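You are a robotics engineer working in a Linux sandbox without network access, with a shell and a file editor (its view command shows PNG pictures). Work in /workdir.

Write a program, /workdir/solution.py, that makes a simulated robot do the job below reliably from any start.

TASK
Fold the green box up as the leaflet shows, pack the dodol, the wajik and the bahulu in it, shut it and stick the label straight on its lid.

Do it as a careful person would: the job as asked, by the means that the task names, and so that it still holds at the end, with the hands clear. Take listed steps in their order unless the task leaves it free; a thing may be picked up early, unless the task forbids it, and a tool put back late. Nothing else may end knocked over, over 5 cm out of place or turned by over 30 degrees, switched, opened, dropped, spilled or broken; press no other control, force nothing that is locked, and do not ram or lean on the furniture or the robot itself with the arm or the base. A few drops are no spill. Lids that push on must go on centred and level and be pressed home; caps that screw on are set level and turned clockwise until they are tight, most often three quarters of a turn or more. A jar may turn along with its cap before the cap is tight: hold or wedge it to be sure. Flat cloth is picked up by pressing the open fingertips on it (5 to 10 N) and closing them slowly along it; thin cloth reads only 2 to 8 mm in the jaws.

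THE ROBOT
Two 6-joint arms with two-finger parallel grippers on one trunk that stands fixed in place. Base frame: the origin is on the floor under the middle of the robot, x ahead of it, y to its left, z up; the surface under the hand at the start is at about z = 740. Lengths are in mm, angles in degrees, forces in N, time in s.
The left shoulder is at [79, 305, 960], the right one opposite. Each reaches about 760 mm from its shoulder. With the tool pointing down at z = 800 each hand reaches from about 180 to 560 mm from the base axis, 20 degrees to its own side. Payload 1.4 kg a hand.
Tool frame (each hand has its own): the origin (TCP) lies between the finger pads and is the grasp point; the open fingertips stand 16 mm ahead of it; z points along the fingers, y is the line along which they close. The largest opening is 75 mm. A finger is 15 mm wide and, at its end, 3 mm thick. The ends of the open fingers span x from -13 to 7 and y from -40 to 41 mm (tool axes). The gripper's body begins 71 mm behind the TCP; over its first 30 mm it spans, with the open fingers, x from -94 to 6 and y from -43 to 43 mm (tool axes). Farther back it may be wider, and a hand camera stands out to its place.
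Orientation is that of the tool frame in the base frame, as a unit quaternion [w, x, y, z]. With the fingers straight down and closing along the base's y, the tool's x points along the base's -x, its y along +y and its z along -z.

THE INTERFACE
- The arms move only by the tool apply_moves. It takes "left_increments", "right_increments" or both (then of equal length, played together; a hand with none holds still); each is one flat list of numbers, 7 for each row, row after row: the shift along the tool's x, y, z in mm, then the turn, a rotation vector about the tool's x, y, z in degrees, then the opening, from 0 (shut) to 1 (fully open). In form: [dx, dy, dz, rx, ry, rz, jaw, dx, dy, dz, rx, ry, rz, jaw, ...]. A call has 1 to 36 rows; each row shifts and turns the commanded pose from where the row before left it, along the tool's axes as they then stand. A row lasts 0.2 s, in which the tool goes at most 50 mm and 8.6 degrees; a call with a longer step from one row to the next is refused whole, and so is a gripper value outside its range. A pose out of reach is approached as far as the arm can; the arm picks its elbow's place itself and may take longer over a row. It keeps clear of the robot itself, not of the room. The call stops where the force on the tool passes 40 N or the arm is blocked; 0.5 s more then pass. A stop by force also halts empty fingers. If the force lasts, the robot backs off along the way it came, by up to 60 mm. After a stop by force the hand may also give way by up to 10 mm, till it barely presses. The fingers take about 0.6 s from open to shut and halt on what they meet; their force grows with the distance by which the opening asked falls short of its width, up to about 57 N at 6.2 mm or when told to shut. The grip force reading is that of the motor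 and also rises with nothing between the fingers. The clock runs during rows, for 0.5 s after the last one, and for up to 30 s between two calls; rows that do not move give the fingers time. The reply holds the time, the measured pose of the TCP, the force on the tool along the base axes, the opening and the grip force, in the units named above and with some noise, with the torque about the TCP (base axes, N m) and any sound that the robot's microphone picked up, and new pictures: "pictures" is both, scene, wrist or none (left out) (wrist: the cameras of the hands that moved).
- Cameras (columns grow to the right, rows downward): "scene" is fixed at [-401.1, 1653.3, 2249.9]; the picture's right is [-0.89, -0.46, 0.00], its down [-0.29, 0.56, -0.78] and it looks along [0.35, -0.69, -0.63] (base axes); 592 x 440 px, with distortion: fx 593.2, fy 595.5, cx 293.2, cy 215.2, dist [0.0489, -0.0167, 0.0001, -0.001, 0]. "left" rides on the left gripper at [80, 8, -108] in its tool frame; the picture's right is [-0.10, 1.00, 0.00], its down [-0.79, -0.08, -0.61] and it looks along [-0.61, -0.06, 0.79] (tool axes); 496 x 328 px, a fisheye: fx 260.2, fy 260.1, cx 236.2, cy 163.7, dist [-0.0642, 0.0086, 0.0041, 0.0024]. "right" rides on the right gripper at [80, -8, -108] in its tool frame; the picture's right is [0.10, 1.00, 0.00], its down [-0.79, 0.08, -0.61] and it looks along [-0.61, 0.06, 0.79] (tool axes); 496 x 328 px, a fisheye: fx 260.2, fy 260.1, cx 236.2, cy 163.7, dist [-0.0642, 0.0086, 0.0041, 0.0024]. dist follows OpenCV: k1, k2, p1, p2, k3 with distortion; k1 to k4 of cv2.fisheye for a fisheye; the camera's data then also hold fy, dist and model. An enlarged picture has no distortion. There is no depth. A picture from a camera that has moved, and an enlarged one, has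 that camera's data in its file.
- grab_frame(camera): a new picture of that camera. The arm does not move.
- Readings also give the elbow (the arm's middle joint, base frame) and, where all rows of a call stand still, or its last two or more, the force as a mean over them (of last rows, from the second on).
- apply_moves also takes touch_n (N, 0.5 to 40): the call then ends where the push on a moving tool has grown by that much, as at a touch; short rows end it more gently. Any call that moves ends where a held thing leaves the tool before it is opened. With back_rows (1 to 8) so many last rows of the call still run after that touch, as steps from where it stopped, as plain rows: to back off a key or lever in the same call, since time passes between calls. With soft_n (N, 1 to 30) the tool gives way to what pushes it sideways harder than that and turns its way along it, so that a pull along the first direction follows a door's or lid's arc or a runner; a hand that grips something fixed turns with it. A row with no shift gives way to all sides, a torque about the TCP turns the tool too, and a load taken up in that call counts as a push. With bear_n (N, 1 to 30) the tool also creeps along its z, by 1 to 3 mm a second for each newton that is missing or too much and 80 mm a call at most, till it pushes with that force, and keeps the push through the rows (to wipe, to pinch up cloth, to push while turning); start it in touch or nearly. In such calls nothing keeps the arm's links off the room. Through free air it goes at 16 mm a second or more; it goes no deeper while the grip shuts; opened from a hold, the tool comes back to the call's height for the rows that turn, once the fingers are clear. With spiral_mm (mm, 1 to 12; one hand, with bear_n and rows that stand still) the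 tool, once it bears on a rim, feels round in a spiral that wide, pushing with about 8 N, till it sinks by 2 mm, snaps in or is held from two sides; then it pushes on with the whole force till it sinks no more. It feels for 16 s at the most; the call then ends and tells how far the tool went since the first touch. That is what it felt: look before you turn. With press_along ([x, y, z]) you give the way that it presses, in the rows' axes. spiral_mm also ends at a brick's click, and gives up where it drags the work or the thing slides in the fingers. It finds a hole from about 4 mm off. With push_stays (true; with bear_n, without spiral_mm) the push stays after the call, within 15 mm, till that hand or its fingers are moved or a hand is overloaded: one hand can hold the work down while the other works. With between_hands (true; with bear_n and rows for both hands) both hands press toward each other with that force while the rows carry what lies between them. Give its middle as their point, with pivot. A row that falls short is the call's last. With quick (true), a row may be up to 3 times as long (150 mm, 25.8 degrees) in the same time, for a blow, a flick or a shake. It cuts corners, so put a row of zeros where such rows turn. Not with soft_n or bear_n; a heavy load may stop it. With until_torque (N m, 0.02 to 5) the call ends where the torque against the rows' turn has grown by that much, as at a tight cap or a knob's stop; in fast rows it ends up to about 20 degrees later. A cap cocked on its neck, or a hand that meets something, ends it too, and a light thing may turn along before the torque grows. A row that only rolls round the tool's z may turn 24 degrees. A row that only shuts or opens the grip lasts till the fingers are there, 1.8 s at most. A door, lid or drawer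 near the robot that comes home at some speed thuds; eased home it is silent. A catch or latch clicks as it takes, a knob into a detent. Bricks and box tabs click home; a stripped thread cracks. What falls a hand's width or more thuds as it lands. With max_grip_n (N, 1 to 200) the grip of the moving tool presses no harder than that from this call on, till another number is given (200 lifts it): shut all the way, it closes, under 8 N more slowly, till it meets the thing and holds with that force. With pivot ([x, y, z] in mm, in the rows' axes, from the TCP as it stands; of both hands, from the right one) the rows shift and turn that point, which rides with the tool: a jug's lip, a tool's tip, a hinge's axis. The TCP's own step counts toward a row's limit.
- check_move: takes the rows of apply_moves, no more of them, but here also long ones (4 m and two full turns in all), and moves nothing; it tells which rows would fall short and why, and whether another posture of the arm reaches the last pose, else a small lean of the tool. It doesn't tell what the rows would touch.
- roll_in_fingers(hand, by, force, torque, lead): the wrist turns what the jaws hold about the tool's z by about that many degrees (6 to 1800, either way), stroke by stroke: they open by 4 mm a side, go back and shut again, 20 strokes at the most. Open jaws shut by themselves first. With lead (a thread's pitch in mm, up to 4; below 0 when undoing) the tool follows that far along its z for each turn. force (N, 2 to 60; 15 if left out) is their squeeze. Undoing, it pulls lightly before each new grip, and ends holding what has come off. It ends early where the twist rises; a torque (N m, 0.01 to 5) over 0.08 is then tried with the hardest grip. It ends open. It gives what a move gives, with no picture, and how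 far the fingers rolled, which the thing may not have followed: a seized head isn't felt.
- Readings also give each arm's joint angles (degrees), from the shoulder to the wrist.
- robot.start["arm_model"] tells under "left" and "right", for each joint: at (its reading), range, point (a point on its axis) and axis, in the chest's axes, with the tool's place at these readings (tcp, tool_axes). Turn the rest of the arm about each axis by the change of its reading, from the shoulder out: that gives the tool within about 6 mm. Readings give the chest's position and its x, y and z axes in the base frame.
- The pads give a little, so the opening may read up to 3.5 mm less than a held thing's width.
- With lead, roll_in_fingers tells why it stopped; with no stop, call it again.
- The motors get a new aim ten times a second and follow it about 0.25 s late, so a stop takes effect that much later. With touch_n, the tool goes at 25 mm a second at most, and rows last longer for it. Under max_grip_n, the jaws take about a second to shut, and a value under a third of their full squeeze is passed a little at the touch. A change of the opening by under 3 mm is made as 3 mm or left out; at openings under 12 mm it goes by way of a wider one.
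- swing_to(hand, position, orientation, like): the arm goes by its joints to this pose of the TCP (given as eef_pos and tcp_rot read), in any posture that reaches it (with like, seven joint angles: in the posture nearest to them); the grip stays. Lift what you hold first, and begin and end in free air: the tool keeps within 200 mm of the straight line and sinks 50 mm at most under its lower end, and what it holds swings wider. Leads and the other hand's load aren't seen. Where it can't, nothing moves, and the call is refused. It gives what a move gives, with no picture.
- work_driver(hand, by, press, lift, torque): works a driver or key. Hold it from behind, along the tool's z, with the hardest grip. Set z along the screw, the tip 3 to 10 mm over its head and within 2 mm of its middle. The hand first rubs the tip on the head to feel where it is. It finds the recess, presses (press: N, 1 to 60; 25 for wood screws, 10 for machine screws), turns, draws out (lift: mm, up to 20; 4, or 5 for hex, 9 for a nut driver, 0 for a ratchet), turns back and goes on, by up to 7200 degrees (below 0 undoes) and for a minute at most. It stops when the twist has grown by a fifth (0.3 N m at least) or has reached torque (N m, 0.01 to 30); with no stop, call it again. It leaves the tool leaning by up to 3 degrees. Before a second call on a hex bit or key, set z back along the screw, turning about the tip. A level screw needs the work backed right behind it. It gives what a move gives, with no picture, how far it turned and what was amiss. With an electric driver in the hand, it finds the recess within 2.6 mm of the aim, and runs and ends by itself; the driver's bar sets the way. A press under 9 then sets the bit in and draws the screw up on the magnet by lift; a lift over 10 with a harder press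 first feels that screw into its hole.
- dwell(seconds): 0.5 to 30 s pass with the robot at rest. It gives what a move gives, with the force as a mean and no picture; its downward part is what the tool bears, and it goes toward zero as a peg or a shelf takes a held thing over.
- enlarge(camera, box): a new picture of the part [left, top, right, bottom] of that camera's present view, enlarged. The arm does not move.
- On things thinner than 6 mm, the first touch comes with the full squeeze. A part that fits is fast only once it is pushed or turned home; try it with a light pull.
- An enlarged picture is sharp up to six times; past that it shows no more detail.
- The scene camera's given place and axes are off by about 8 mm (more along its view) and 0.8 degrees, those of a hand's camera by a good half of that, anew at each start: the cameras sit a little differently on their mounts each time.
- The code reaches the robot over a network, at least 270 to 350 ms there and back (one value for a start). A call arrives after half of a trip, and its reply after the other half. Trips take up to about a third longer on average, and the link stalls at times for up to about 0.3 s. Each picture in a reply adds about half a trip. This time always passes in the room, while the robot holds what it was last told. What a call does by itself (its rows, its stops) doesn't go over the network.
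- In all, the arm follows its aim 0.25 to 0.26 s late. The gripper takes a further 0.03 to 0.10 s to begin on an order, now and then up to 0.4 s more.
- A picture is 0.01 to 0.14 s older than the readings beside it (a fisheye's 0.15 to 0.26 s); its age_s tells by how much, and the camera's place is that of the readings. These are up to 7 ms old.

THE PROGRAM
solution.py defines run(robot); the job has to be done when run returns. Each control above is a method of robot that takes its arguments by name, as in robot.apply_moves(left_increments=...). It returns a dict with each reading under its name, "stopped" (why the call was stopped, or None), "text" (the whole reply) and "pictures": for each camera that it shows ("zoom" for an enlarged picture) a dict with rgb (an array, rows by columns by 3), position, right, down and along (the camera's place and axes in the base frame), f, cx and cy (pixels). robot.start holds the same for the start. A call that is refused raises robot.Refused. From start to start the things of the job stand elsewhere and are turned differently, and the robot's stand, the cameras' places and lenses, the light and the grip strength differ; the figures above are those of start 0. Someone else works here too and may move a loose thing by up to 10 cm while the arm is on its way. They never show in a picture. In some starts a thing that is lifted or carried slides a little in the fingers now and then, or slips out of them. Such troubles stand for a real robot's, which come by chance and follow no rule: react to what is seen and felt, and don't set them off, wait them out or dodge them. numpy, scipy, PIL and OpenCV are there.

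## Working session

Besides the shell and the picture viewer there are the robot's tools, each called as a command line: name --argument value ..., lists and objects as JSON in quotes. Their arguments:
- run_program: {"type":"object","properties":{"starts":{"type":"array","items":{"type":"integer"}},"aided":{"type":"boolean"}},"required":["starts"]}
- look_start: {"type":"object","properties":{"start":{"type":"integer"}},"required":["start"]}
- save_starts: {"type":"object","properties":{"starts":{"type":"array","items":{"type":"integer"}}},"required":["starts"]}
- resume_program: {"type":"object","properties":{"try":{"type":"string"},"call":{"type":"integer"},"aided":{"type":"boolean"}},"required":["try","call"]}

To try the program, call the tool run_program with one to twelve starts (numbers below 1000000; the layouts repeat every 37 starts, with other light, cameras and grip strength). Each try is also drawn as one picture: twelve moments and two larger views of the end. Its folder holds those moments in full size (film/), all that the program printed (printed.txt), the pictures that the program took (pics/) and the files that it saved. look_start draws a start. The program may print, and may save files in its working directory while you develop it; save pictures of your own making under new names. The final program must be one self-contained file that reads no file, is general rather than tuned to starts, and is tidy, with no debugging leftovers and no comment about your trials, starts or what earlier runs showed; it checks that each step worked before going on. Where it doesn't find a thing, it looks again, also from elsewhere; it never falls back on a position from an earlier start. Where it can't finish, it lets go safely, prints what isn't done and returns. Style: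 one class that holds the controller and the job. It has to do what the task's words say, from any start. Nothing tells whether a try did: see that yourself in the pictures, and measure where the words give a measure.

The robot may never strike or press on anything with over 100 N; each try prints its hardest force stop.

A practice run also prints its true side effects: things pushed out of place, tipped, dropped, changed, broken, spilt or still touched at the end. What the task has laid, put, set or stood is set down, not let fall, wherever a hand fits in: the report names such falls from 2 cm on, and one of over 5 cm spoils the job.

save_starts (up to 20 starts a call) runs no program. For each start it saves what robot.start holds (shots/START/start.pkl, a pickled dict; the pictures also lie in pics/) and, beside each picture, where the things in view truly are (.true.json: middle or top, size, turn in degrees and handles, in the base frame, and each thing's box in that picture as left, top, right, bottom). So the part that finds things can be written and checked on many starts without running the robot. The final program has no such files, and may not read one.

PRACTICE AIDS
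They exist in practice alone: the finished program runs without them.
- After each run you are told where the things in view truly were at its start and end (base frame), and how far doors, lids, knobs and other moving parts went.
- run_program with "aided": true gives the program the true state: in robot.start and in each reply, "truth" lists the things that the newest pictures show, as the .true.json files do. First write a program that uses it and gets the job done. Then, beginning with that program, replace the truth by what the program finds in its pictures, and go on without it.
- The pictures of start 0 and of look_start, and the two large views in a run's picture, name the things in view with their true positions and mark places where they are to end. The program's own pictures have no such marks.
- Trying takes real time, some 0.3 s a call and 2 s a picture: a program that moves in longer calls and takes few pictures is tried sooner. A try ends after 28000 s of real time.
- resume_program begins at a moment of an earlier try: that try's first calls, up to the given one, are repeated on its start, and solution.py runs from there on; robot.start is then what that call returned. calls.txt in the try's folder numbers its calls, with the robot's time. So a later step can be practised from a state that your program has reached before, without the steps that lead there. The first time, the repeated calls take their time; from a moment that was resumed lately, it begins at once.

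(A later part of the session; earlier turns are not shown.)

```bash
cd /workdir; cat runs/030_start13/out.txt | cut -c1-200 | sed 's/front=[0-9.]* back=[0-9.]* //' | tail -42
```

```text
=== roll left by left t=778.2 cost -73 along [ 3.7  5.  -7.8] box [ 464.7  -57.1 -102.2] 
  look left [236] hits 210 0.81 misfit 1 place [ 464.5  -57.3 -102.1]  lbe=75(95)~1.0 0.1s
[240] over tip[-96.2  19.1  50.4] z[ 34.9  48.5 -80.2] lag 17 F[-0.9 -0.9  2.2] w66.2 g0 B464,-62,-103 lo=79.8 lt=9.0 li=105.1
[241] down tip[-89.8  22.1  40.3] z[  0.1  49.6 -86.8] lag 26 F[-1.3 -2.1  8.5] w21.1 g15 B464,-62,-103 lo=90.3 lt=30.2 li=124.4
[242] lean tip[-90.1  32.5  32. ] z[  1.1  78.  -62.6] lag 7 F[-0.1 -3.   2.4] w24.6 g5 B465,-62,-103 lo=90.2 lt=35.0 li=122.4
   STOPPED stopped in row 5 (left hand): the held thing left the tool; the commanded pose is now the measured one
[244] touch tip[-90.   39.   27.2] z[  0.9  80.  -60. ] lag 68 F[ 0.2 -5.3 12. ] w23.4 g8 B469,-64,-103 lo=90.1 lt=37.9 li=122.3
[245] shut tip[-92.7  35.4  25.7] z[ -0.   79.  -61.3] lag 75 F[-1.6 -7.6 16.8] w19.6 g12 B469,-64,-103 lo=90.2 lt=43.1 li=122.2
[246] open tip[-94.6  35.7  24.9] z[ -0.7  78.9 -61.4] lag 85 F[-2.3 -7.9 17.8] w14.8 g24 B469,-64,-103 lo=90.4 lt=47.1 li=123.7
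[247] f16 tip[-94.8  35.9  24.7] z[ -0.9  78.9 -61.5] lag 85 F[ -1.6 -11.   20. ] w14.1 g15 B470,-64,-103 lo=90.4 lt=49.0 li=122.9
   STOPPED stopped in row 3 (left hand): the held thing left the tool; the commanded pose is now the measured one
[249] f18 tip[-94.2  38.3  24.7] z[ -0.4  79.3 -60.9] lag 96 F[-1.  -8.3 19. ] w12.0 g7 B474,-66,-103 lo=90.4 lt=53.0 li=121.8
[250]  held tip[-94.8  38.5  24.5] z[ -0.8  79.3 -61. ] lag 96 F[-0.  -8.1 20.4] w11.3 g4 B474,-66,-103 lo=90.4 lt=55.6 li=120.5
[251] f20 tip[-96.9  35.4  23.2] z[ -1.2  78.7 -61.7] lag 103 F[ -3.6 -12.6  24. ] w8.5 g34 B475,-67,-103 lo=90.4 lt=60.2 li=119.4
[252]  held tip[-95.4  35.9  23.2] z[ -1.1  78.7 -61.7] lag 104 F[ 1.5 -8.7 22.4] w12.9 g1 B475,-67,-103 lo=89.9 lt=61.8 li=113.6
[253] f22 tip[-96.1  34.8  22.2] z[ -1.3  78.5 -62. ] lag 112 F[ -0.1 -10.3  26.8] w12.9 g1 B475,-67,-103 lo=89.9 lt=64.2 li=111.7
[254]  held tip[-96.1  34.9  21.9] z[ -1.3  78.5 -62. ] lag 112 F[  1.5 -10.4  25.3] w12.7 g0 B475,-67,-103 lo=89.7 lt=67.9 li=108.3
[255] f24 tip[-96.3  35.2  21.6] z[ -1.4  78.2 -62.3] lag 122 F[  1.8 -10.8  27.2] w12.9 g0 B475,-67,-103 lo=89.6 lt=69.7 li=106.5
[256]  held tip[-96.3  35.3  21.6] z[ -1.4  78.2 -62.3] lag 122 F[ 0.3 -9.7 26.8] w12.9 g0 B475,-67,-103 lo=89.6 lt=69.8 li=106.5
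[257] f26 tip[-96.5  34.5  19.1] z[ -1.4  78.  -62.5] lag 129 F[  2.  -10.5  29. ] w12.9 g0 B475,-67,-103 lo=89.6 lt=69.8 li=106.5
[258]  held tip[-96.6  34.1  17.7] z[ -1.7  77.8 -62.7] lag 127 F[ 1.3 -9.4 26.7] w12.9 g1 B476,-67,-103 lo=89.6 lt=69.8 li=106.5
[259] f28 tip[-96.7  32.6  16.2] z[ -1.5  77.6 -63. ] lag 135 F[ 0.3 -9.4 29.4] w12.9 g1 B476,-67,-103 lo=89.6 lt=69.8 li=106.5
[260]  held tip[-96.7  32.7  16.2] z[ -1.5  77.6 -63. ] lag 135 F[  1.7 -10.2  29.9] w12.9 g0 B476,-67,-103 lo=89.6 lt=69.8 li=106.5
[261] f30 tip[-96.8  32.1  15.2] z[ -1.6  77.3 -63.4] lag 144 F[  0.6 -12.7  32.1] w12.9 g0 B476,-67,-103 lo=89.6 lt=69.8 li=106.5
[262]  held tip[-96.6  32.4  15.3] z[ -1.3  77.4 -63.3] lag 144 F[  0.9 -10.8  30.6] w12.9 g1 B476,-67,-103 lo=89.6 lt=69.9 li=106.5
   STOPPED stopped in row 3 (left hand): the arm was blocked (hand on something outside); the commanded pose is now the measured one
SNAG the arm stopped: stopped in row 3 (left hand): the arm was blocked (hand on something outside); the commanded pose is no
[263] f32 tip[-97.4  37.7  25. ] z[ -1.8  79.2 -61. ] lag 0 F[ 0.7 -0.3  1.9] w12.9 g1 B478,-67,-104 lo=89.7 lt=67.1 li=109.1
[264] up tip[-97.6  29.9  26.4] z[ -0.3  76.  -65. ] lag 28 F[ 0.9  0.5 -1.7] w12.9 g1 B475,-66,-103 lo=89.8 lt=65.3 li=110.7
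  tap [-3.  10.7  2.7 96.3 21.1 14.7] 2
[265] tap50 tip[-96.6  31.6  19.2] z[  0.3  76.9 -63.9] lag 67 F[-1.9 -4.5 16. ] w12.7 g1 B478,-68,-103 lo=89.7 lt=69.8 li=106.9
[266] up tip[-97.4  27.9  24.5] z[ -0.2  75.3 -65.8] lag 27 F[ 0.3  0.3 -1.4] w12.9 g1 B475,-65,-102 lo=89.8 lt=65.6 li=110.5
  tap [-2.5 10.3  3.5 91.2 23.9 17.1] 2
[267] tap70 tip[-98.7  31.7  19.2] z[  0.2  76.7 -64.1] lag 66 F[-1.3 -5.1 15.4] w12.9 g1 B478,-67,-102 lo=89.7 lt=70.0 li=106.6
[268] up tip[-97.2  28.3  24.3] z[  0.   75.6 -65.5] lag 22 F[ 1.2  2.6 -1.1] w12.9 g1 B475,-64,-101 lo=89.8 lt=65.9 li=110.1
  tap [-2.4  9.6  3.5 85.2 22.6 19. ] 2
[269] tap90 tip[-99.   29.8  18.5] z[ -0.1  76.2 -64.8] lag 64 F[-0.2 -5.9 17.7] w12.7 g0 B477,-65,-101 lo=89.7 lt=70.0 li=106.5
[270] leave tip[-95.8  27.6  74.6] z[ -0.2  74.7 -66.5] lag 33 F[-1.   0.6 -1.2] w30.0 g1 B475,-57,-100 lo=85.6 lt=45.4 li=88.5
```

```bash
cd /workdir; ls shots/13 shots/13/pics v | head -80; python3 - <<'EOF'
import json
t=json.load(open('shots/13/pics/000_scene.true.json'))
for x in (t if isinstance(t,list) else t.get('things',t)):
    if 'green' in x['name'] and ('left' in x['name'] or x['name'] in('green box','green box inside','green box tuck flap','green box lid')): print(x)
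EOF
```

```text
shots/13:
pics
start.pkl

shots/13/pics:
000_left.json
000_left.png
000_left.true.json
000_right.json
000_right.png
000_right.true.json
000_scene.json
000_scene.png
000_scene.true.json

v:
a.png
a.txt
b.png
b.txt
d1.txt
dry.txt
dry_a.txt
dry_b.txt
dry_c.txt
dry_d.txt
f.png
g.png
m.png
{'name': 'green box', 'centre': [419.0, 20.0, 741.0], 'size': [196.0, 108.0, 3.0], 'yaw': 156.0, 'tilt': 0, 'foot_top_z': [740.0, 743.0], 'box': [218, 221, 307, 258]}
{'name': 'green box inside', 'top': [417.0, 17.0, 743.0], 'size': [152.0, 81.0], 'yaw': 156.0}
{'name': 'green box lid', 'centre': [351.0, -135.0, 741.0], 'moves': 'turns', 'axis': [-0.92, 0.4, 0.0], 'pivot': [372.0, -87.0, 741.0], 'now': -0.0, 'shut_open': [90.0, 0.0], 'box': [203, 265, 292, 308]}
{'name': 'green box tuck flap', 'centre': [319.0, -209.0, 741.0], 'handles': [[311.0, -227.0, 741.0]], 'moves': 'turns', 'axis': [-0.92, 0.4, 0.0], 'pivot': [330.0, -183.0, 741.0], 'now': -0.0, 'shut_open': [90.0, 0.0], 'box': [199, 296, 281, 325]}
{'name': 'green box left lid wing', 'centre': [452.0, -179.0, 741.0], 'handles': [[468.0, -198.0, 741.0]], 'moves': 'turns', 'axis': [-0.4, -0.92, 0.0], 'pivot': [431.0, -168.0, 741.0], 'now': 0.0, 'shut_open': [90.0, 0.0], 'box': [283, 275, 312, 305]}
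{'name': 'green box left back ear', 'centre': [494.0, -104.0, 741.0], 'handles': [[512.0, -108.0, 741.0]], 'moves': 'turns', 'axis': [-0.4, -0.92, 0.0], 'pivot': [471.0, -97.0, 741.0], 'now': 0.0, 'shut_open': [90.0, 0.0], 'box': [295, 258, 320, 276]}
```

```bash
cd /workdir; cat runs/031_start13/out.txt | cut -c1-200 | sed 's/front=[0-9.]* back=[0-9.]* //' | sed 's/; the commanded.*//' | tail -42; grep -n "def _roll" -A26 runs/031_start13/solution.py | head -50; ls runs/031_start13
```

```text
=== roll left by left t=778.2 cost -73 along [ 3.7  5.  -7.8] box [ 464.7  -57.1 -102.2] 
  look left [236] hits 216 0.85 misfit 0 place [ 464.6  -56.9 -102.1]  lbe=75(95)~1.0 0.2s
[240] over tip[-95.9  19.4  50.9] z[ 34.6  49.2 -79.9] lag 18 F[-0.4  0.2  1.4] w66.2 g0 B464,-62,-103 lo=89.7 lt=8.6 li=100.9
[241] down tip[-89.6  22.6  43. ] z[ -0.   49.6 -86.8] lag 28 F[-0.7 -2.3  8.5] w21.1 g13 B464,-62,-103 lo=90.4 lt=26.6 li=125.1
[242] lean tip[-89.5  37.7  40.5] z[  1.1  79.5 -60.6] lag 7 F[-0.8 -3.   6.3] w23.1 g8 B470,-63,-105 lo=90.3 lt=29.8 li=123.9
[243] touch tip[-89.8  44.9  35.4] z[  0.4  80.8 -58.9] lag 73 F[-0.2 -5.9 13.8] w23.0 g7 B479,-65,-108 lo=90.2 lt=33.8 li=123.0
[244] shut tip[-92.9  40.3  29.6] z[ -0.7  79.9 -60.1] lag 95 F[ -3.4 -10.   18.9] w16.9 g24 B484,-66,-109 lo=90.3 lt=43.0 li=123.6
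[245] light tip[-90.7  37.9  25.5] z[  0.3  79.2 -61. ] lag 93 F[-1.1 -9.6 16.7] w22.3 g8 B485,-66,-110 lo=90.0 lt=41.6 li=120.5
[246] f24 tip[-90.9  36.3  23.2] z[ -1.   78.5 -62. ] lag 138 F[ 2.  -9.8 26.9] w21.6 g4 B485,-66,-110 lo=90.0 lt=44.2 li=119.6
[247]  held tip[-92.6  36.4  22.6] z[ -1.2  78.2 -62.4] lag 137 F[  0.9 -10.3  26.7] w17.9 g5 B485,-66,-110 lo=90.2 lt=47.1 li=120.9
[248] f28 tip[-94.8  34.3  16.7] z[ -2.   77.2 -63.6] lag 152 F[  1.9 -11.1  28.4] w13.0 g5 B485,-66,-110 lo=90.4 lt=52.4 li=121.6
[249]  held tip[-96.3  34.3  16.2] z[ -2.6  77.3 -63.4] lag 151 F[ 1.6 -8.4 27.8] w9.8 g4 B485,-66,-110 lo=90.4 lt=58.3 li=120.1
[250] g2 tip[-96.4  34.3  16.1] z[ -2.6  77.3 -63.4] lag 151 F[ 1.4 -8.6 27.5] w9.7 g2 B485,-66,-110 lo=90.4 lt=59.4 li=119.5
[251] g12 tip[-96.7  34.6  16.1] z[ -2.3  77.2 -63.6] lag 151 F[ 0.4 -9.9 29. ] w8.5 g30 B485,-66,-110 lo=90.4 lt=59.8 li=119.7
[252] g2 tip[-96.7  34.6  16.1] z[ -2.3  77.2 -63.6] lag 151 F[ 0.9 -9.2 28.3] w8.5 g30 B485,-66,-110 lo=90.4 lt=59.9 li=119.7
[253] open tip[-95.1  34.9  16.2] z[ -2.1  77.2 -63.5] lag 152 F[ 2.4 -8.  27.1] w13.6 g0 B485,-66,-110 lo=89.9 lt=61.0 li=113.6
[254]  held tip[-95.1  35.   16.1] z[ -1.9  77.4 -63.3] lag 152 F[ 2.3 -7.5 27.1] w13.6 g0 B486,-66,-110 lo=89.8 lt=62.8 li=112.0
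[255] g5 tip[-96.6  35.3  15.9] z[ -2.2  77.3 -63.4] lag 152 F[  0.7 -10.2  28.8] w8.7 g30 B486,-66,-110 lo=90.3 lt=64.5 li=115.3
[256]  held tip[-96.6  35.4  16. ] z[ -2.2  77.3 -63.4] lag 152 F[ 1.2 -9.3 28.5] w8.7 g30 B486,-66,-110 lo=90.3 lt=64.5 li=115.3
[257] w9 tip[-96.6  35.7  15.6] z[ -1.8  77.2 -63.5] lag 152 F[  1.8 -10.7  29.1] w8.5 g56 B486,-66,-110 lo=90.2 lt=67.2 li=112.7
[258]  held tip[-96.6  35.8  15.6] z[ -1.8  77.2 -63.5] lag 152 F[ 0.7 -8.3 28.5] w8.5 g56 B486,-66,-110 lo=90.2 lt=67.2 li=112.8
[259] f31 tip[-96.5  34.8  14.7] z[ -1.7  77.2 -63.5] lag 166 F[-0.6 -9.  30.1] w8.5 g55 B486,-66,-110 lo=90.2 lt=67.1 li=112.8
[260]  held tip[-96.6  34.9  14.6] z[ -1.7  77.2 -63.5] lag 166 F[-0.6 -9.4 31.6] w8.5 g56 B486,-66,-110 lo=90.2 lt=67.1 li=112.8
[261] after tip[-96.6  34.9  14.6] z[ -1.7  77.2 -63.5] lag 166 F[ 1.3 -9.3 30.4] w8.5 g56 B486,-66,-110 lo=90.2 lt=67.1 li=112.8
[262] leave tip[-93.7  35.8 105.1] z[ -0.   77.7 -63. ] lag 17 F[-0.3 -1.3 -0.8] w29.5 g0 B486,-66,-110 lo=50.1 lt=39.3 li=71.6
[265] end tip[-93.5  36.3 106.5] z[  0.1  77.9 -62.7] lag 15 F[-0.1 -1.  -0.9] w29.5 g0 B486,-66,-110 lo=50.0 lt=39.3 li=71.6
2647:def _roll(s, job):
2648-    global LONGEST_LAG
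2649-    h = rolled(s, job)
2650-    go(s, h, [pal(s, 14, 24, 0, 40, -22, rows=3), pal(s, 8, 24, 0, rows=3)], 'lean'); track(s)
2651-    go(s, h, [pal(s, 0, 24, 4, rows=2), pal(s, 0, 24, 10, rows=3)], 'touch'); track(s)
2652-    LONGEST_LAG = 300
2653-    go(s, h, [pal(s, 0, 0, 14, rows=6)], 'shut', max_grip_n=30); track(s)
2654-    go(s, h, [pal(s, 0, 0, 14, rows=4)], 'light', max_grip_n=5); track(s)
2655-    go(s, h, [pal(s, 0, 0, 24, share=.35, rows=8), to(rows=10)], 'f24'); track(s)
2656-    s.wait(6); brief(s, ' held', h)
2657-    go(s, h, [pal(s, 0, 0, 28, share=.35, rows=3), to(rows=10)], 'f28'); track(s)
2658-    s.wait(6); brief(s, ' held', h)
2659-    for g in (2, 12, 2):
2660-        go(s, h, [to(rows=8)], f'g{g}', max_grip_n=g)
2661-    go(s, h, [to(jaw=14, rows=6)], 'open', max_grip_n=200); s.wait(4); brief(s, ' held', h)
2662-    go(s, h, [to(jaw=0, rows=10)], 'g5', max_grip_n=5); s.wait(4); brief(s, ' held', h)
2663-    go(s, h, [to(jaw=9, rows=10)], 'w9', max_grip_n=200); s.wait(4); brief(s, ' held', h)
2664-    go(s, h, [pal(s, 0, 9, 31, share=.35, rows=3)], 'f31'); s.wait(4); brief(s, ' held', h)
2665-def _try(s, job):
2666-    try: _roll(s, job)
2667-    except Done: say('CLICKED')
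2668-    h = job.hand; s.robot.clicks = 0; s.wait(2); brief(s, 'after', h)
2669-    go(s, h, [pal(s, 4, 30, 0, rows=5), pal(s, 90, 30, 0)], 'leave', max_grip_n=200); s.end(job); s.robot.grab_frame(camera='scene'); s.wait(3); brief(s, 'end', h)
2670-Dev.roll = _try
2671-def run(robot):
2672-    p = resumed(robot, '/workdir/runs/028_start13/ck19_call234.pkl')
2673-    try:
calls.txt
film
film.png
out.txt
pics
printed.txt
solution.py
```

```bash
cd /workdir; python3 - <<'EOF'
s=open('ex/x7.py').read()
i=s.index('def _roll(s, job):'); j=s.index('def _try(s, job):')
s=s[:i]+'''def shove(s, h, way, tag, quick=True, hold=2):
    a = s.arms[h]; q = s.motor_angles(h, way['goal'])[0]
    push = s.torques(a, q, way['force'], PALM)
    aim = s.chain(a, q + push * (SOFTNESS + GIVE))[0]
    d = six(shift(0, 0, TIP) @ inv(a.told) @ aim @ shift(0, 0, -TIP)); n = 1 + int(max(norm(d[3:]) / (149 if quick else 49), norm(d[:3]) / (25 if quick else 8.5)))
    parts = motion(d * np.arange(n + 1)[:, None] / n); rows = [[*e[3:], *e[:3], a.jaw / OPEN] for e in six(inv(parts[:-1]) @ parts[1:])]
    back = [[*e[3:], *e[:3], a.jaw / OPEN] for e in six(inv(parts[::-1][:-1]) @ parts[::-1][1:])]
    say('  shove', d, n)
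    s.reply = s.robot.apply_moves(**{h + '_increments': np.ravel(rows + [[0] * 6 + [a.jaw / OPEN]] * hold + back).tolist()}, quick=quick)
    if s.reply['stopped']:
        a.told = s.chain(a, s.solve(a, s.read_pose(h))[0] + GIVE * a.push * 0.7)[0]; s.resync(h)
    brief(s, tag, h); track(s)
def _roll(s, job):
    global LONGEST_LAG
    h = rolled(s, job)
    LONGEST_LAG = 130
    for _ in range(3):
        if s.width(h) > 9: go(s, h, [pal(s, 6, s.width(h) + 8, 0, rows=3), pal(s, 6, 0, 0, rows=6)], 'shut'); track(s)
    for k, (peak, out, jaw, quick) in enumerate(((38, 0, 9.6, True), (46, -4, 10.2, True), (46, -4, 9.6, False), (55, -6, 9.6, True), (55, 0, 10.5, True))):
        go(s, h, [pal(s, 6, 13.5, 0, rows=4)], 'loose'); track(s)
        go(s, h, [pal(s, 0, 13.5, 4, rows=2), pal(s, 0, 13.5, 8, rows=2), pal(s, 0, 13.5, 25, rows=4)], 'press')
        s.wait(6); brief(s, ' held', h)
        go(s, h, [to(jaw=jaw, rows=9)], f'w{jaw}'); s.wait(3); brief(s, ' held', h)
        shove(s, h, pal(s, 0, jaw, peak, out=out, share=.35), f'SHOVE{peak}', quick)
    s.robot.grab_frame(camera='left'); s.robot.grab_frame(camera='right'); s.wait(.5); brief(s, ' seen', h)
'''+s[j:]
open('ex/x7.py','w').write(s)
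EOF
./mk.sh x7; timeout 500 python3 smoke.py runs/028_start13/ck19_call234.pkl 1400 | cut -c1-120 | tail -12
```

```text
3 -0.7 -0.7] w13.5 g0 B464,-62,-103 front=76.9 back=78.4 lo=49.7 lt=0.5 li=53.7
[270]  held tip[-142.3  -46.   -89.7] z[-11.3  45.7 -88.2] lag 16 F[-0.3 -0.7 -0.7] w13.5 g0 B464,-62,-103 front=76.9 ba
[271] w10.5 tip[-142.3  -46.   -89.7] z[-11.3  45.7 -88.2] lag 16 F[-0.3 -0.7 -0.7] w10.500000000000002 g0 B464,-62,-103
[272]  held tip[-142.3  -46.   -89.7] z[-11.3  45.7 -88.2] lag 16 F[-0.3 -0.7 -0.7] w10.500000000000002 g0 B464,-62,-103
  shove [ -6.3  17.8   3.8 117.7  39.3  13.7] 1
[273] SHOVE55 tip[-142.3  -46.   -89.7] z[-11.3  45.7 -88.2] lag 16 F[-0.3 -0.7 -0.7] w10.500000000000002 g0 B464,-62,-1
[276]  seen tip[-142.3  -46.   -89.7] z[-11.3  45.7 -88.2] lag 16 F[-0.3 -0.7 -0.7] w10.500000000000002 g0 B464,-62,-103
[277] after tip[-142.3  -46.   -89.7] z[-11.3  45.7 -88.2] lag 16 F[-0.3 -0.7 -0.7] w10.500000000000002 g0 B464,-62,-103
[278] leave tip[-97.9  33.5  99.7] z[ -0.6  68.1 -73.2] lag 16 F[-0.3 -0.7 -0.7] w30.0 g0 B464,-62,-103 front=76.9 back=
[281] end tip[-97.9  33.5  99.7] z[ -0.6  68.1 -73.2] lag 16 F[-0.3 -0.7 -0.7] w30.0 g0 B464,-62,-103 front=76.9 back=78
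```

resume_program --try "028_start13" --call 234 --aided true

```text
start 13: the program ran to its end; ended at 905 s after 43 calls; force stops 1, the hardest at 44 N; side effects: none; picture: runs/035_start13/film.png
truly, at the start (base frame, mm): green box middle [419.0, 20.0, 741.0], turned 156.0 degrees; dodol middle [578.0, 381.0, 749.0], turned 107.0 degrees; green box inside top [417.0, 17.0, 743.0], turned 156.0 degrees; wajik middle [562.0, 247.0, 749.0], turned 161.0 degrees; bahulu middle [400.0, 222.0, 749.0], turned 97.0 degrees; label middle [435.0, -444.0, 815.0], turned -57.0 degrees; green box lid middle [351.0, -135.0, 741.0], turned to -0.0 degrees (shut 90.0, open 0.0); green box right lid wing middle [250.0, -91.0, 741.0], turned to 0.0 degrees (shut 90.0, open 0.0); green box back wall middle [384.0, -58.0, 741.0], turned to -0.0 degrees (shut 90.0, open 0.0); green box tuck flap middle [319.0, -209.0, 741.0], turned to -0.0 degrees (shut 90.0, open 0.0); green box right back ear middle [276.0, -9.0, 741.0], turned to 0.0 degrees (shut 90.0, open 0.0); green box right front ear middle [344.0, 145.0, 741.0], turned to -0.0 degrees (shut 90.0, open 0.0); green box left lid wing middle [452.0, -179.0, 741.0], turned to 0.0 degrees (shut 90.0, open 0.0); green box front wall middle [453.0, 98.0, 741.0], turned to 0.0 degrees (shut 90.0, open 0.0); green box left back ear middle [494.0, -104.0, 741.0], turned to 0.0 degrees (shut 90.0, open 0.0); green box right outer wall middle [300.0, 72.0, 741.0], turned to -0.0 degrees (shut 90.0, open 0.0)
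truly, at the end (base frame, mm): green box middle [484.0, -59.0, 742.0], turned -101.0 degrees; dodol middle [578.0, 381.0, 749.0], turned 107.0 degrees; green box inside top [488.0, -60.0, 743.0], turned -101.0 degrees; wajik middle [562.0, 247.0, 749.0], turned 161.0 degrees; bahulu middle [400.0, 222.0, 749.0], turned 97.0 degrees; label middle [435.0, -444.0, 815.0], turned -57.0 degrees; green box left wall top middle [502.0, 35.0, 805.0], turned to 80.0 degrees (shut 90.0, open 0.0); green box right lid wing middle [521.0, -178.0, 857.0], turned to 0.9 degrees (shut 90.0, open 0.0); green box left lid wing middle [562.0, 38.0, 857.0], turned to 0.6 degrees (shut 90.0, open 0.0); green box left inner wall middle [501.0, 31.0, 775.0], turned to 99.2 degrees (shut 90.0, open 0.0); green box left back ear middle [532.0, 29.0, 773.0], turned to 89.5 degrees (shut 90.0, open 0.0); green box left outer wall middle [502.0, 38.0, 773.0], turned to 89.6 degrees (shut 90.0, open 0.0); green box left front ear middle [471.0, 40.0, 773.0], turned to 89.5 degrees (shut 90.0, open 0.0); green box right back ear middle [497.0, -167.0, 772.0], turned to 68.1 degrees (shut 90.0, open 0.0); green box right front ear middle [433.0, -152.0, 773.0], turned to 75.4 degrees (shut 90.0, open 0.0); green box lid middle [542.0, -70.0, 857.0], turned to -0.3 degrees (shut 90.0, open 0.0)
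truly, parts that move: green box lid turns from 90 (shut) to 0 (open) degrees: -0 at the start, -0.3 to -0 on the way, -0.3 at the end; green box right lid wing turns from 90 (shut) to 0 (open) degrees: 0 at the start, 0 to 1.2 on the way, 0.9 at the end; green box back wall turns from 90 (shut) to 0 (open) degrees: -0 at the start, -0 to 87.7 on the way, 87.7 at the end; green box tuck flap turns from 90 (shut) to 0 (open) degrees: -0 at the start, -0 to -0 on the way, -0 at the end; green box right back ear turns from 90 (shut) to 0 (open) degrees: 0 at the start, 0 to 68.1 on the way, 68.1 at the end; green box right front ear turns from 90 (shut) to 0 (open) degrees: -0 at the start, -0 to 75.6 on the way, 75.4 at the end; green box left lid wing turns from 90 (shut) to 0 (open) degrees: 0 at the start, 0 to 0.6 on the way, 0.6 at the end; green box front wall turns from 90 (shut) to 0 (open) degrees: 0 at the start, 0 to 0 on the way, 0 at the end
```

```bash
cd /workdir; cat runs/035_start13/out.txt | cut -c1-200 | sed 's/front=[0-9.]* back=[0-9.]* //' | sed 's/; the commanded.*//'
```

```text
variant left 0 [ 0.   0.7 -0.7]
=== roll left by left t=778.2 cost -71 along [ 3.   6.9 -6.5] box [ 464.7  -57.1 -102.2] 
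  look left [236] hits 147 0.89 misfit 1 place [ 464.9  -57.3 -102. ]  lbe=75(95)~1.0 0.1s
[241] over tip[-96.6  34.8  49.5] z[ 28.8  68.1 -67.3] lag 12 F[-0.5 -0.3  1.3] w66.2 g0 B464,-62,-103 lo=82.0 lt=9.1 li=106.8
[242] down tip[-75.2  40.7  49.3] z[  0.9  70.5 -70.9] lag 68 F[ -2.7 -10.1  14.7] w42.1 g8 B468,-63,-104 lo=94.3 lt=5.0 li=114.1
[243] squeeze tip[-91.1  48.2  49.8] z[  0.5  73.8 -67.5] lag 42 F[-3.8 -4.7 10.8] w16.9 g42 B472,-63,-105 lo=90.4 lt=28.7 li=125.3
[244] shut tip[-93.1  42.   41.2] z[  0.2  72.  -69.4] lag 28 F[-3.  -5.2  9. ] w16.1 g39 B473,-63,-106 lo=90.3 lt=38.4 li=123.9
[245] shut tip[-94.1  42.4  39.4] z[ -0.4  72.2 -69.2] lag 26 F[-2.3 -6.7  8. ] w14.0 g39 B474,-63,-106 lo=90.4 lt=43.2 li=123.9
[246] shut tip[-95.3  43.1  39.5] z[ -0.2  72.2 -69.2] lag 27 F[-2.6 -3.7  5.7] w11.1 g41 B475,-63,-106 lo=90.4 lt=48.8 li=124.1
[247] loose tip[-94.2  42.8  39.7] z[  0.2  72.1 -69.3] lag 27 F[-2.4 -3.7  4.1] w14.6 g11 B475,-63,-106 lo=90.3 lt=44.3 li=122.6
[248] press tip[-92.9  49.1  19.3] z[  1.1  73.4 -67.9] lag 131 F[-0.4 -4.2 22.2] w14.8 g12 B475,-63,-106 lo=90.3 lt=49.4 li=122.4
[249]  held tip[-93.7  49.   18.9] z[  1.   73.3 -68. ] lag 130 F[ 2.5 -1.  20.3] w13.6 g1 B475,-63,-106 lo=90.3 lt=54.1 li=119.8
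[250] w9.6 tip[-96.   48.8  18.2] z[  0.3  73.1 -68.2] lag 129 F[ 0.4 -3.8 20.1] w9.0 g17 B475,-63,-106 lo=90.4 lt=59.6 li=120.0
[251]  held tip[-96.   49.5  18.1] z[ -0.   73.4 -67.9] lag 129 F[ 0.9 -3.9 21.4] w9.0 g16 B475,-63,-106 lo=90.2 lt=64.8 li=115.0
  shove [-2.8  9.2  1.6 61.4 15.4  7.1] 1
[252] SHOVE38 tip[-96.2  49.3  17.6] z[ -0.3  73.6 -67.7] lag 129 F[-0.2 -6.1 22.2] w9.2 g17 B475,-63,-106 lo=90.0 lt=67.9 li=112.0
[253] loose tip[-94.5  40.8  21.3] z[  0.4  70.9 -70.6] lag 11 F[ 0.1  2.7 -1.2] w13.2 g1 B475,-63,-106 lo=89.9 lt=62.3 li=113.3
[254] press tip[-94.8  38.   14.9] z[  0.3  70.3 -71.2] lag 121 F[ 0.4 -6.3 23.6] w13.2 g0 B475,-63,-106 lo=89.6 lt=69.8 li=106.4
[255]  held tip[-94.8  38.1  14.8] z[  0.3  70.3 -71.2] lag 121 F[ 1.1 -6.3 25.1] w13.2 g0 B475,-63,-106 lo=89.6 lt=69.8 li=106.3
   STOPPED stopped in row 2 (left hand): the held thing left the tool
[257] w10.2 tip[-95.5  40.2  15.3] z[  0.4  70.7 -70.7] lag 122 F[ 1.7  1.1 23.1] w8.5 g43 B477,-64,-106 lo=89.9 lt=69.7 li=110.4
[258]  held tip[-95.6  40.2  15.2] z[  0.4  70.7 -70.7] lag 122 F[ 3.   1.  24.1] w8.5 g43 B477,-64,-106 lo=89.9 lt=69.9 li=110.2
  shove [-0.9 12.9  1.9 90.7  4.8 10.8] 1
   STOPPED stopped in row 4 (left hand): the arm was blocked (hand on something outside)
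[259] SHOVE46 tip[-95.5  39.2  17.1] z[  0.3  71.3 -70.1] lag 4 F[-0.3  0.1  1.3] w8.5 g43 B477,-64,-106 lo=89.9 lt=70.1 li=110.0
[260] loose tip[-93.   33.3  18.3] z[  0.4  68.9 -72.5] lag 14 F[-0.3  0.2 -0.2] w12.2 g0 B475,-65,-105 lo=89.9 lt=63.3 li=113.3
[261] press tip[-95.7  34.9  11.1] z[  0.6  69.3 -72. ] lag 123 F[-0.8 -8.1 29.5] w12.0 g0 B474,-65,-105 lo=90.0 lt=70.0 li=107.2
[262]  held tip[-95.8  34.5  11. ] z[  0.4  69.3 -72.1] lag 122 F[-0.6 -5.8 28. ] w12.2 g1 B474,-65,-105 lo=90.0 lt=69.5 li=107.6
[263] w9.6 tip[-95.5  35.4  11.9] z[  0.2  69.9 -71.5] lag 124 F[-1.9 -5.4 29.1] w10.2 g22 B475,-65,-105 lo=90.5 lt=68.7 li=109.5
[264]  held tip[-95.   36.8  12.7] z[  0.2  70.5 -71. ] lag 125 F[-1.5 -5.8 26.9] w8.5 g49 B475,-66,-104 lo=90.3 lt=70.1 li=110.0
  shove [-0.3 12.1  2.5 81.8  6.2 13.1] 2
   STOPPED stopped in row 1 (left hand): the held thing left the tool
[265] SHOVE46 tip[-94.8  39.7  17.6] z[  0.1  71.6 -69.9] lag 4 F[ 0.4 -0.5  6.5] w8.4 g49 B477,-67,-105 lo=90.2 lt=70.2 li=109.9
[266] loose tip[-95.2  33.4  18. ] z[  0.2  69.3 -72.1] lag 14 F[ 0.5  1.9 -1.5] w13.6 g1 B475,-66,-104 lo=89.8 lt=64.8 li=110.6
[267] press tip[-95.   37.2  14.8] z[  0.4  70.6 -70.8] lag 121 F[-0.9 -6.2 26. ] w13.6 g1 B475,-66,-104 lo=89.7 lt=69.9 li=105.9
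[268]  held tip[-95.1  37.4  14.8] z[  0.3  70.7 -70.8] lag 121 F[-0.1 -4.8 24.7] w13.6 g1 B475,-66,-104 lo=89.6 lt=70.0 li=105.8
   STOPPED stopped in row 5 (left hand): the held thing left the tool
[270] w9.6 tip[-96.1  39.9  16. ] z[ -0.2  71.9 -69.5] lag 123 F[ 0.9 -2.7 21.2] w9.5 g2 B477,-67,-103 lo=89.9 lt=72.7 li=107.4
[271]  held tip[-96.2  39.9  15.5] z[ -0.2  71.9 -69.5] lag 122 F[ 1.2 -2.1 19.6] w9.5 g1 B477,-67,-103 lo=89.7 lt=77.8 li=102.4
  shove [ -0.9  17.3   3.4 121.2  12.3  18.1] 1
   SOUND heard click, click
   TEXT heard: click, click
   STOPPED stopped in row 3 (left hand): the force on the tool passed its limit at 44 N (the readings are from after the stop)
[272] SHOVE55 tip[-95.3  41.7  18.2] z[  0.1  73.7 -67.6] lag 4 F[-2.2 -1.5  5.5] w9.7 g3 B480,-69,-103 lo=89.6 lt=81.3 li=99.1
CLICKED
[273] after tip[-95.   41.7  18.1] z[  0.2  73.6 -67.7] lag 4 F[-1.  -1.4  3.6] w9.7 g2 B480,-69,-103 lo=89.7 lt=81.3 li=99.1
[274] leave tip[-95.   27.7  86.5] z[ -0.2  65.2 -75.9] lag 30 F[ 0.7  0.2 -2.1] w29.5 g0 B479,-66,-103 lo=89.6 lt=80.0 li=99.2
[277] end tip[-94.9  28.4  87.3] z[ -0.1  65.4 -75.7] lag 29 F[ 0.7 -0.9 -0.8] w29.5 g0 B484,-59,-101 lo=89.6 lt=80.0 li=99.2
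```

```bash
cd /workdir
cat > /tmp/e.py <<'EOF'
from ed import edit
edit('40_fold.py',
(('        def palm(up, jaw, down=0, **more):', '        step = self.step(\n            "roll " + side'), '''        def palm(up, jaw, down=0, swing=0, **more):
            goal = placed(spin(panel.axis, swing) @ turns, panel.way * 95 - 30 * Y + Z * (WALL + 5 + up), PALM)
            return to(goal, jaw=jaw, angles={outer: 90, **self.flap_at(name, 180), "front": 90}, at=PALM,
                      force=0.3 * Y * max(down - 10, 0) - Z * down, **more)

'''),
('''            press=[palm(4, 13, rows=3), palm(0, 13, 4, rows=2), palm(0, 13, RIDGE_PRESS, rows=7)],
            leave=[palm(0, 13, rows=5), palm(4, 30, rows=2), palm(80, 30)])
        step.after = {outer: 90, **self.flap_at(name, 180)}
''', '''            press=[palm(2, 12.5, 2, rows=4), palm(0, 12.5, 8, rows=2), palm(0, 12.5, RIDGE_PRESS, rows=4)],
            leave=[palm(0, 12.5, rows=4), palm(4, 30, rows=2), palm(80, 30)])
        step.after, step.palm = {outer: 90, **self.flap_at(name, 180)}, palm
'''),
(('    def roll(self, job):', '    def flap_steps('), '''    def roll(self, job):
        self.begin(job)
        self.hold(job)
        for phase in ("over", "down", "squeeze"):
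            self.play(job, phase, max_grip_n=200)
        self.clicks = 0
        for shove in (35, 39, 39):
            for _ in range(4):
                if self.width(job.hand) > 9.5 and not self.clicks:
                    wider = max(self.width(job.hand) + 7, 18)
                    self.play(job, [job.step.palm(0, wider, 3, rows=3), job.step.palm(0, wider, 11, rows=3), job.step.palm(0, 0, 8, rows=6)])
            if self.clicks or self.width(job.hand) > 14:
                break
            with suppress(Snag):
                self.press_tabs(job, shove)
        self.play(job, "leave")
        self.end(job)

    def press_tabs(self, job, shove):
        """The palm shoves the wall's top down while the fingertips swing its tabs over their slots, until these click."""
        self.play(job, "press")
        self.wait(4)
        for swing in range(8):
            if not self.clicks:
                self.play(job, [job.step.palm(0, 12.5, RIDGE_PRESS, swing, rows=3)])
                self.play(job, [job.step.palm(0, 12.5, shove, swing, lag=SHOVE_LAG), job.step.palm(0, 12.5, shove, swing, lag=SHOVE_LAG),
                                job.step.palm(0, 12.5, RIDGE_PRESS, swing)], quick=True)

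'''))
edit('30_plan.py',
('''        """Does one phase of a step. The holder''', '''        """Does one phase of a step, or some waypoints. The holder'''),
('''for way in job.step.phases[phase]]
        plans''', '''
                for way in (job.step.phases[phase] if isinstance(phase, str) else phase)]
        plans'''),
('''[job.index]) 
''', '''[job.index])
'''))
edit('01_const.py',
('''LONGEST_LAG = 132.0''', '''LONGEST_LAG, SHOVE_LAG = 128.0, 190.0'''),
('''RIDGE_PRESS = 14, 18, 28.0''', '''RIDGE_PRESS = 14, 18, 27.0'''))
edit('10_arm.py',
('''        self.failures = {}
''', '''        self.failures = {}
        self.clicks = 0
'''),
('''"""Rows (pose, effort, jaw) that lead''', '''"""Rows (pose, effort, jaw, longest lag) that lead'''),
('''effort + (end_effort - effort) * t, jaw))''', '''effort + (end_effort - effort) * t,
                             jaw, way.get("lag", LONGEST_LAG)))'''),
('''goals, efforts, _ = map''', '''goals, efforts, _, longest = map'''),
('''pushes * LONGEST_LAG / np.maximum(lag, LONGEST_LAG)[:, None]''', '''pushes * (longest / np.maximum(lag, longest))[:, None]'''),
('''(a.goal, a.effort, a.jaw) in zip''', '''(a.goal, a.effort, a.jaw, _) in zip'''),
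('''            fault = self.reply["stopped"] or''', '''            self.clicks += str(self.reply.get("heard")).count("click")
            fault = self.reply["stopped"] or'''),
('''        self.reply = self.robot.dwell(seconds=seconds)''', '''        self.reply = self.robot.dwell(seconds=seconds)
        self.clicks += str(self.reply.get("heard")).count("click")'''))
EOF
PYTHONPATH=. python3 /tmp/e.py; grep -n "expand(" src/*.py; cat ed.py; sed -n '/def play/,/def bend/p' src/30_plan.py
```

```text
src/10_arm.py:145:    def expand(self, h, ways, step):
src/10_arm.py:167:        plans = {h: self.expand(h, ways, step) for h, ways in plans.items()}
src/30_plan.py:163:                                      for row in self.expand(job.hand, ways, 14)]
def edit(f,*pairs):
    f='/workdir/'+(f if '/' in f else 'src/'+f); s=open(f).read()
    for a,b in pairs:
        if isinstance(a,tuple):
            i=s.index(a[0]); j=s.index(a[1],i) if a[1] else len(s); s=s[:i]+b+s[j:]
        else:
            assert a in s,(f,a); s=s.replace(a,b)
    open(f,'w').write(s)
    def play(self, job, phase, **options):
        """Does one phase of a step, or some waypoints. The holder pushes back, and a pinching hand keeps the box from turning about it."""
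        ways = [dict(way, goal=job.place @ way["goal"][job.index] @ job.slip, force=job.place[:3, :3] @ way["force"],
                     at=np.broadcast_to(way["at"], (len(way["goal"]), 3))[job.index])
                for way in (job.step.phases[phase] if isinstance(phase, str) else phase)]
        plans = {job.hand: ways}
        if job.holding:
            spot = self.arms[job.holder.hand].goal[:3, 3]
            for way in ways if "pinch" in job.step.phases else ():
                way["twist"] = 0.75 * np.cross(spot - way["goal"][:3, 3], way["force"])[2]
            plans[job.holder.hand] = [to(force=-job.step.hold * Z - drag(row[1][:3]) / 2)
                                      for row in self.expand(job.hand, ways, 14)]
        self.move(plans, 14, **options)

    def bend(self, job):
```

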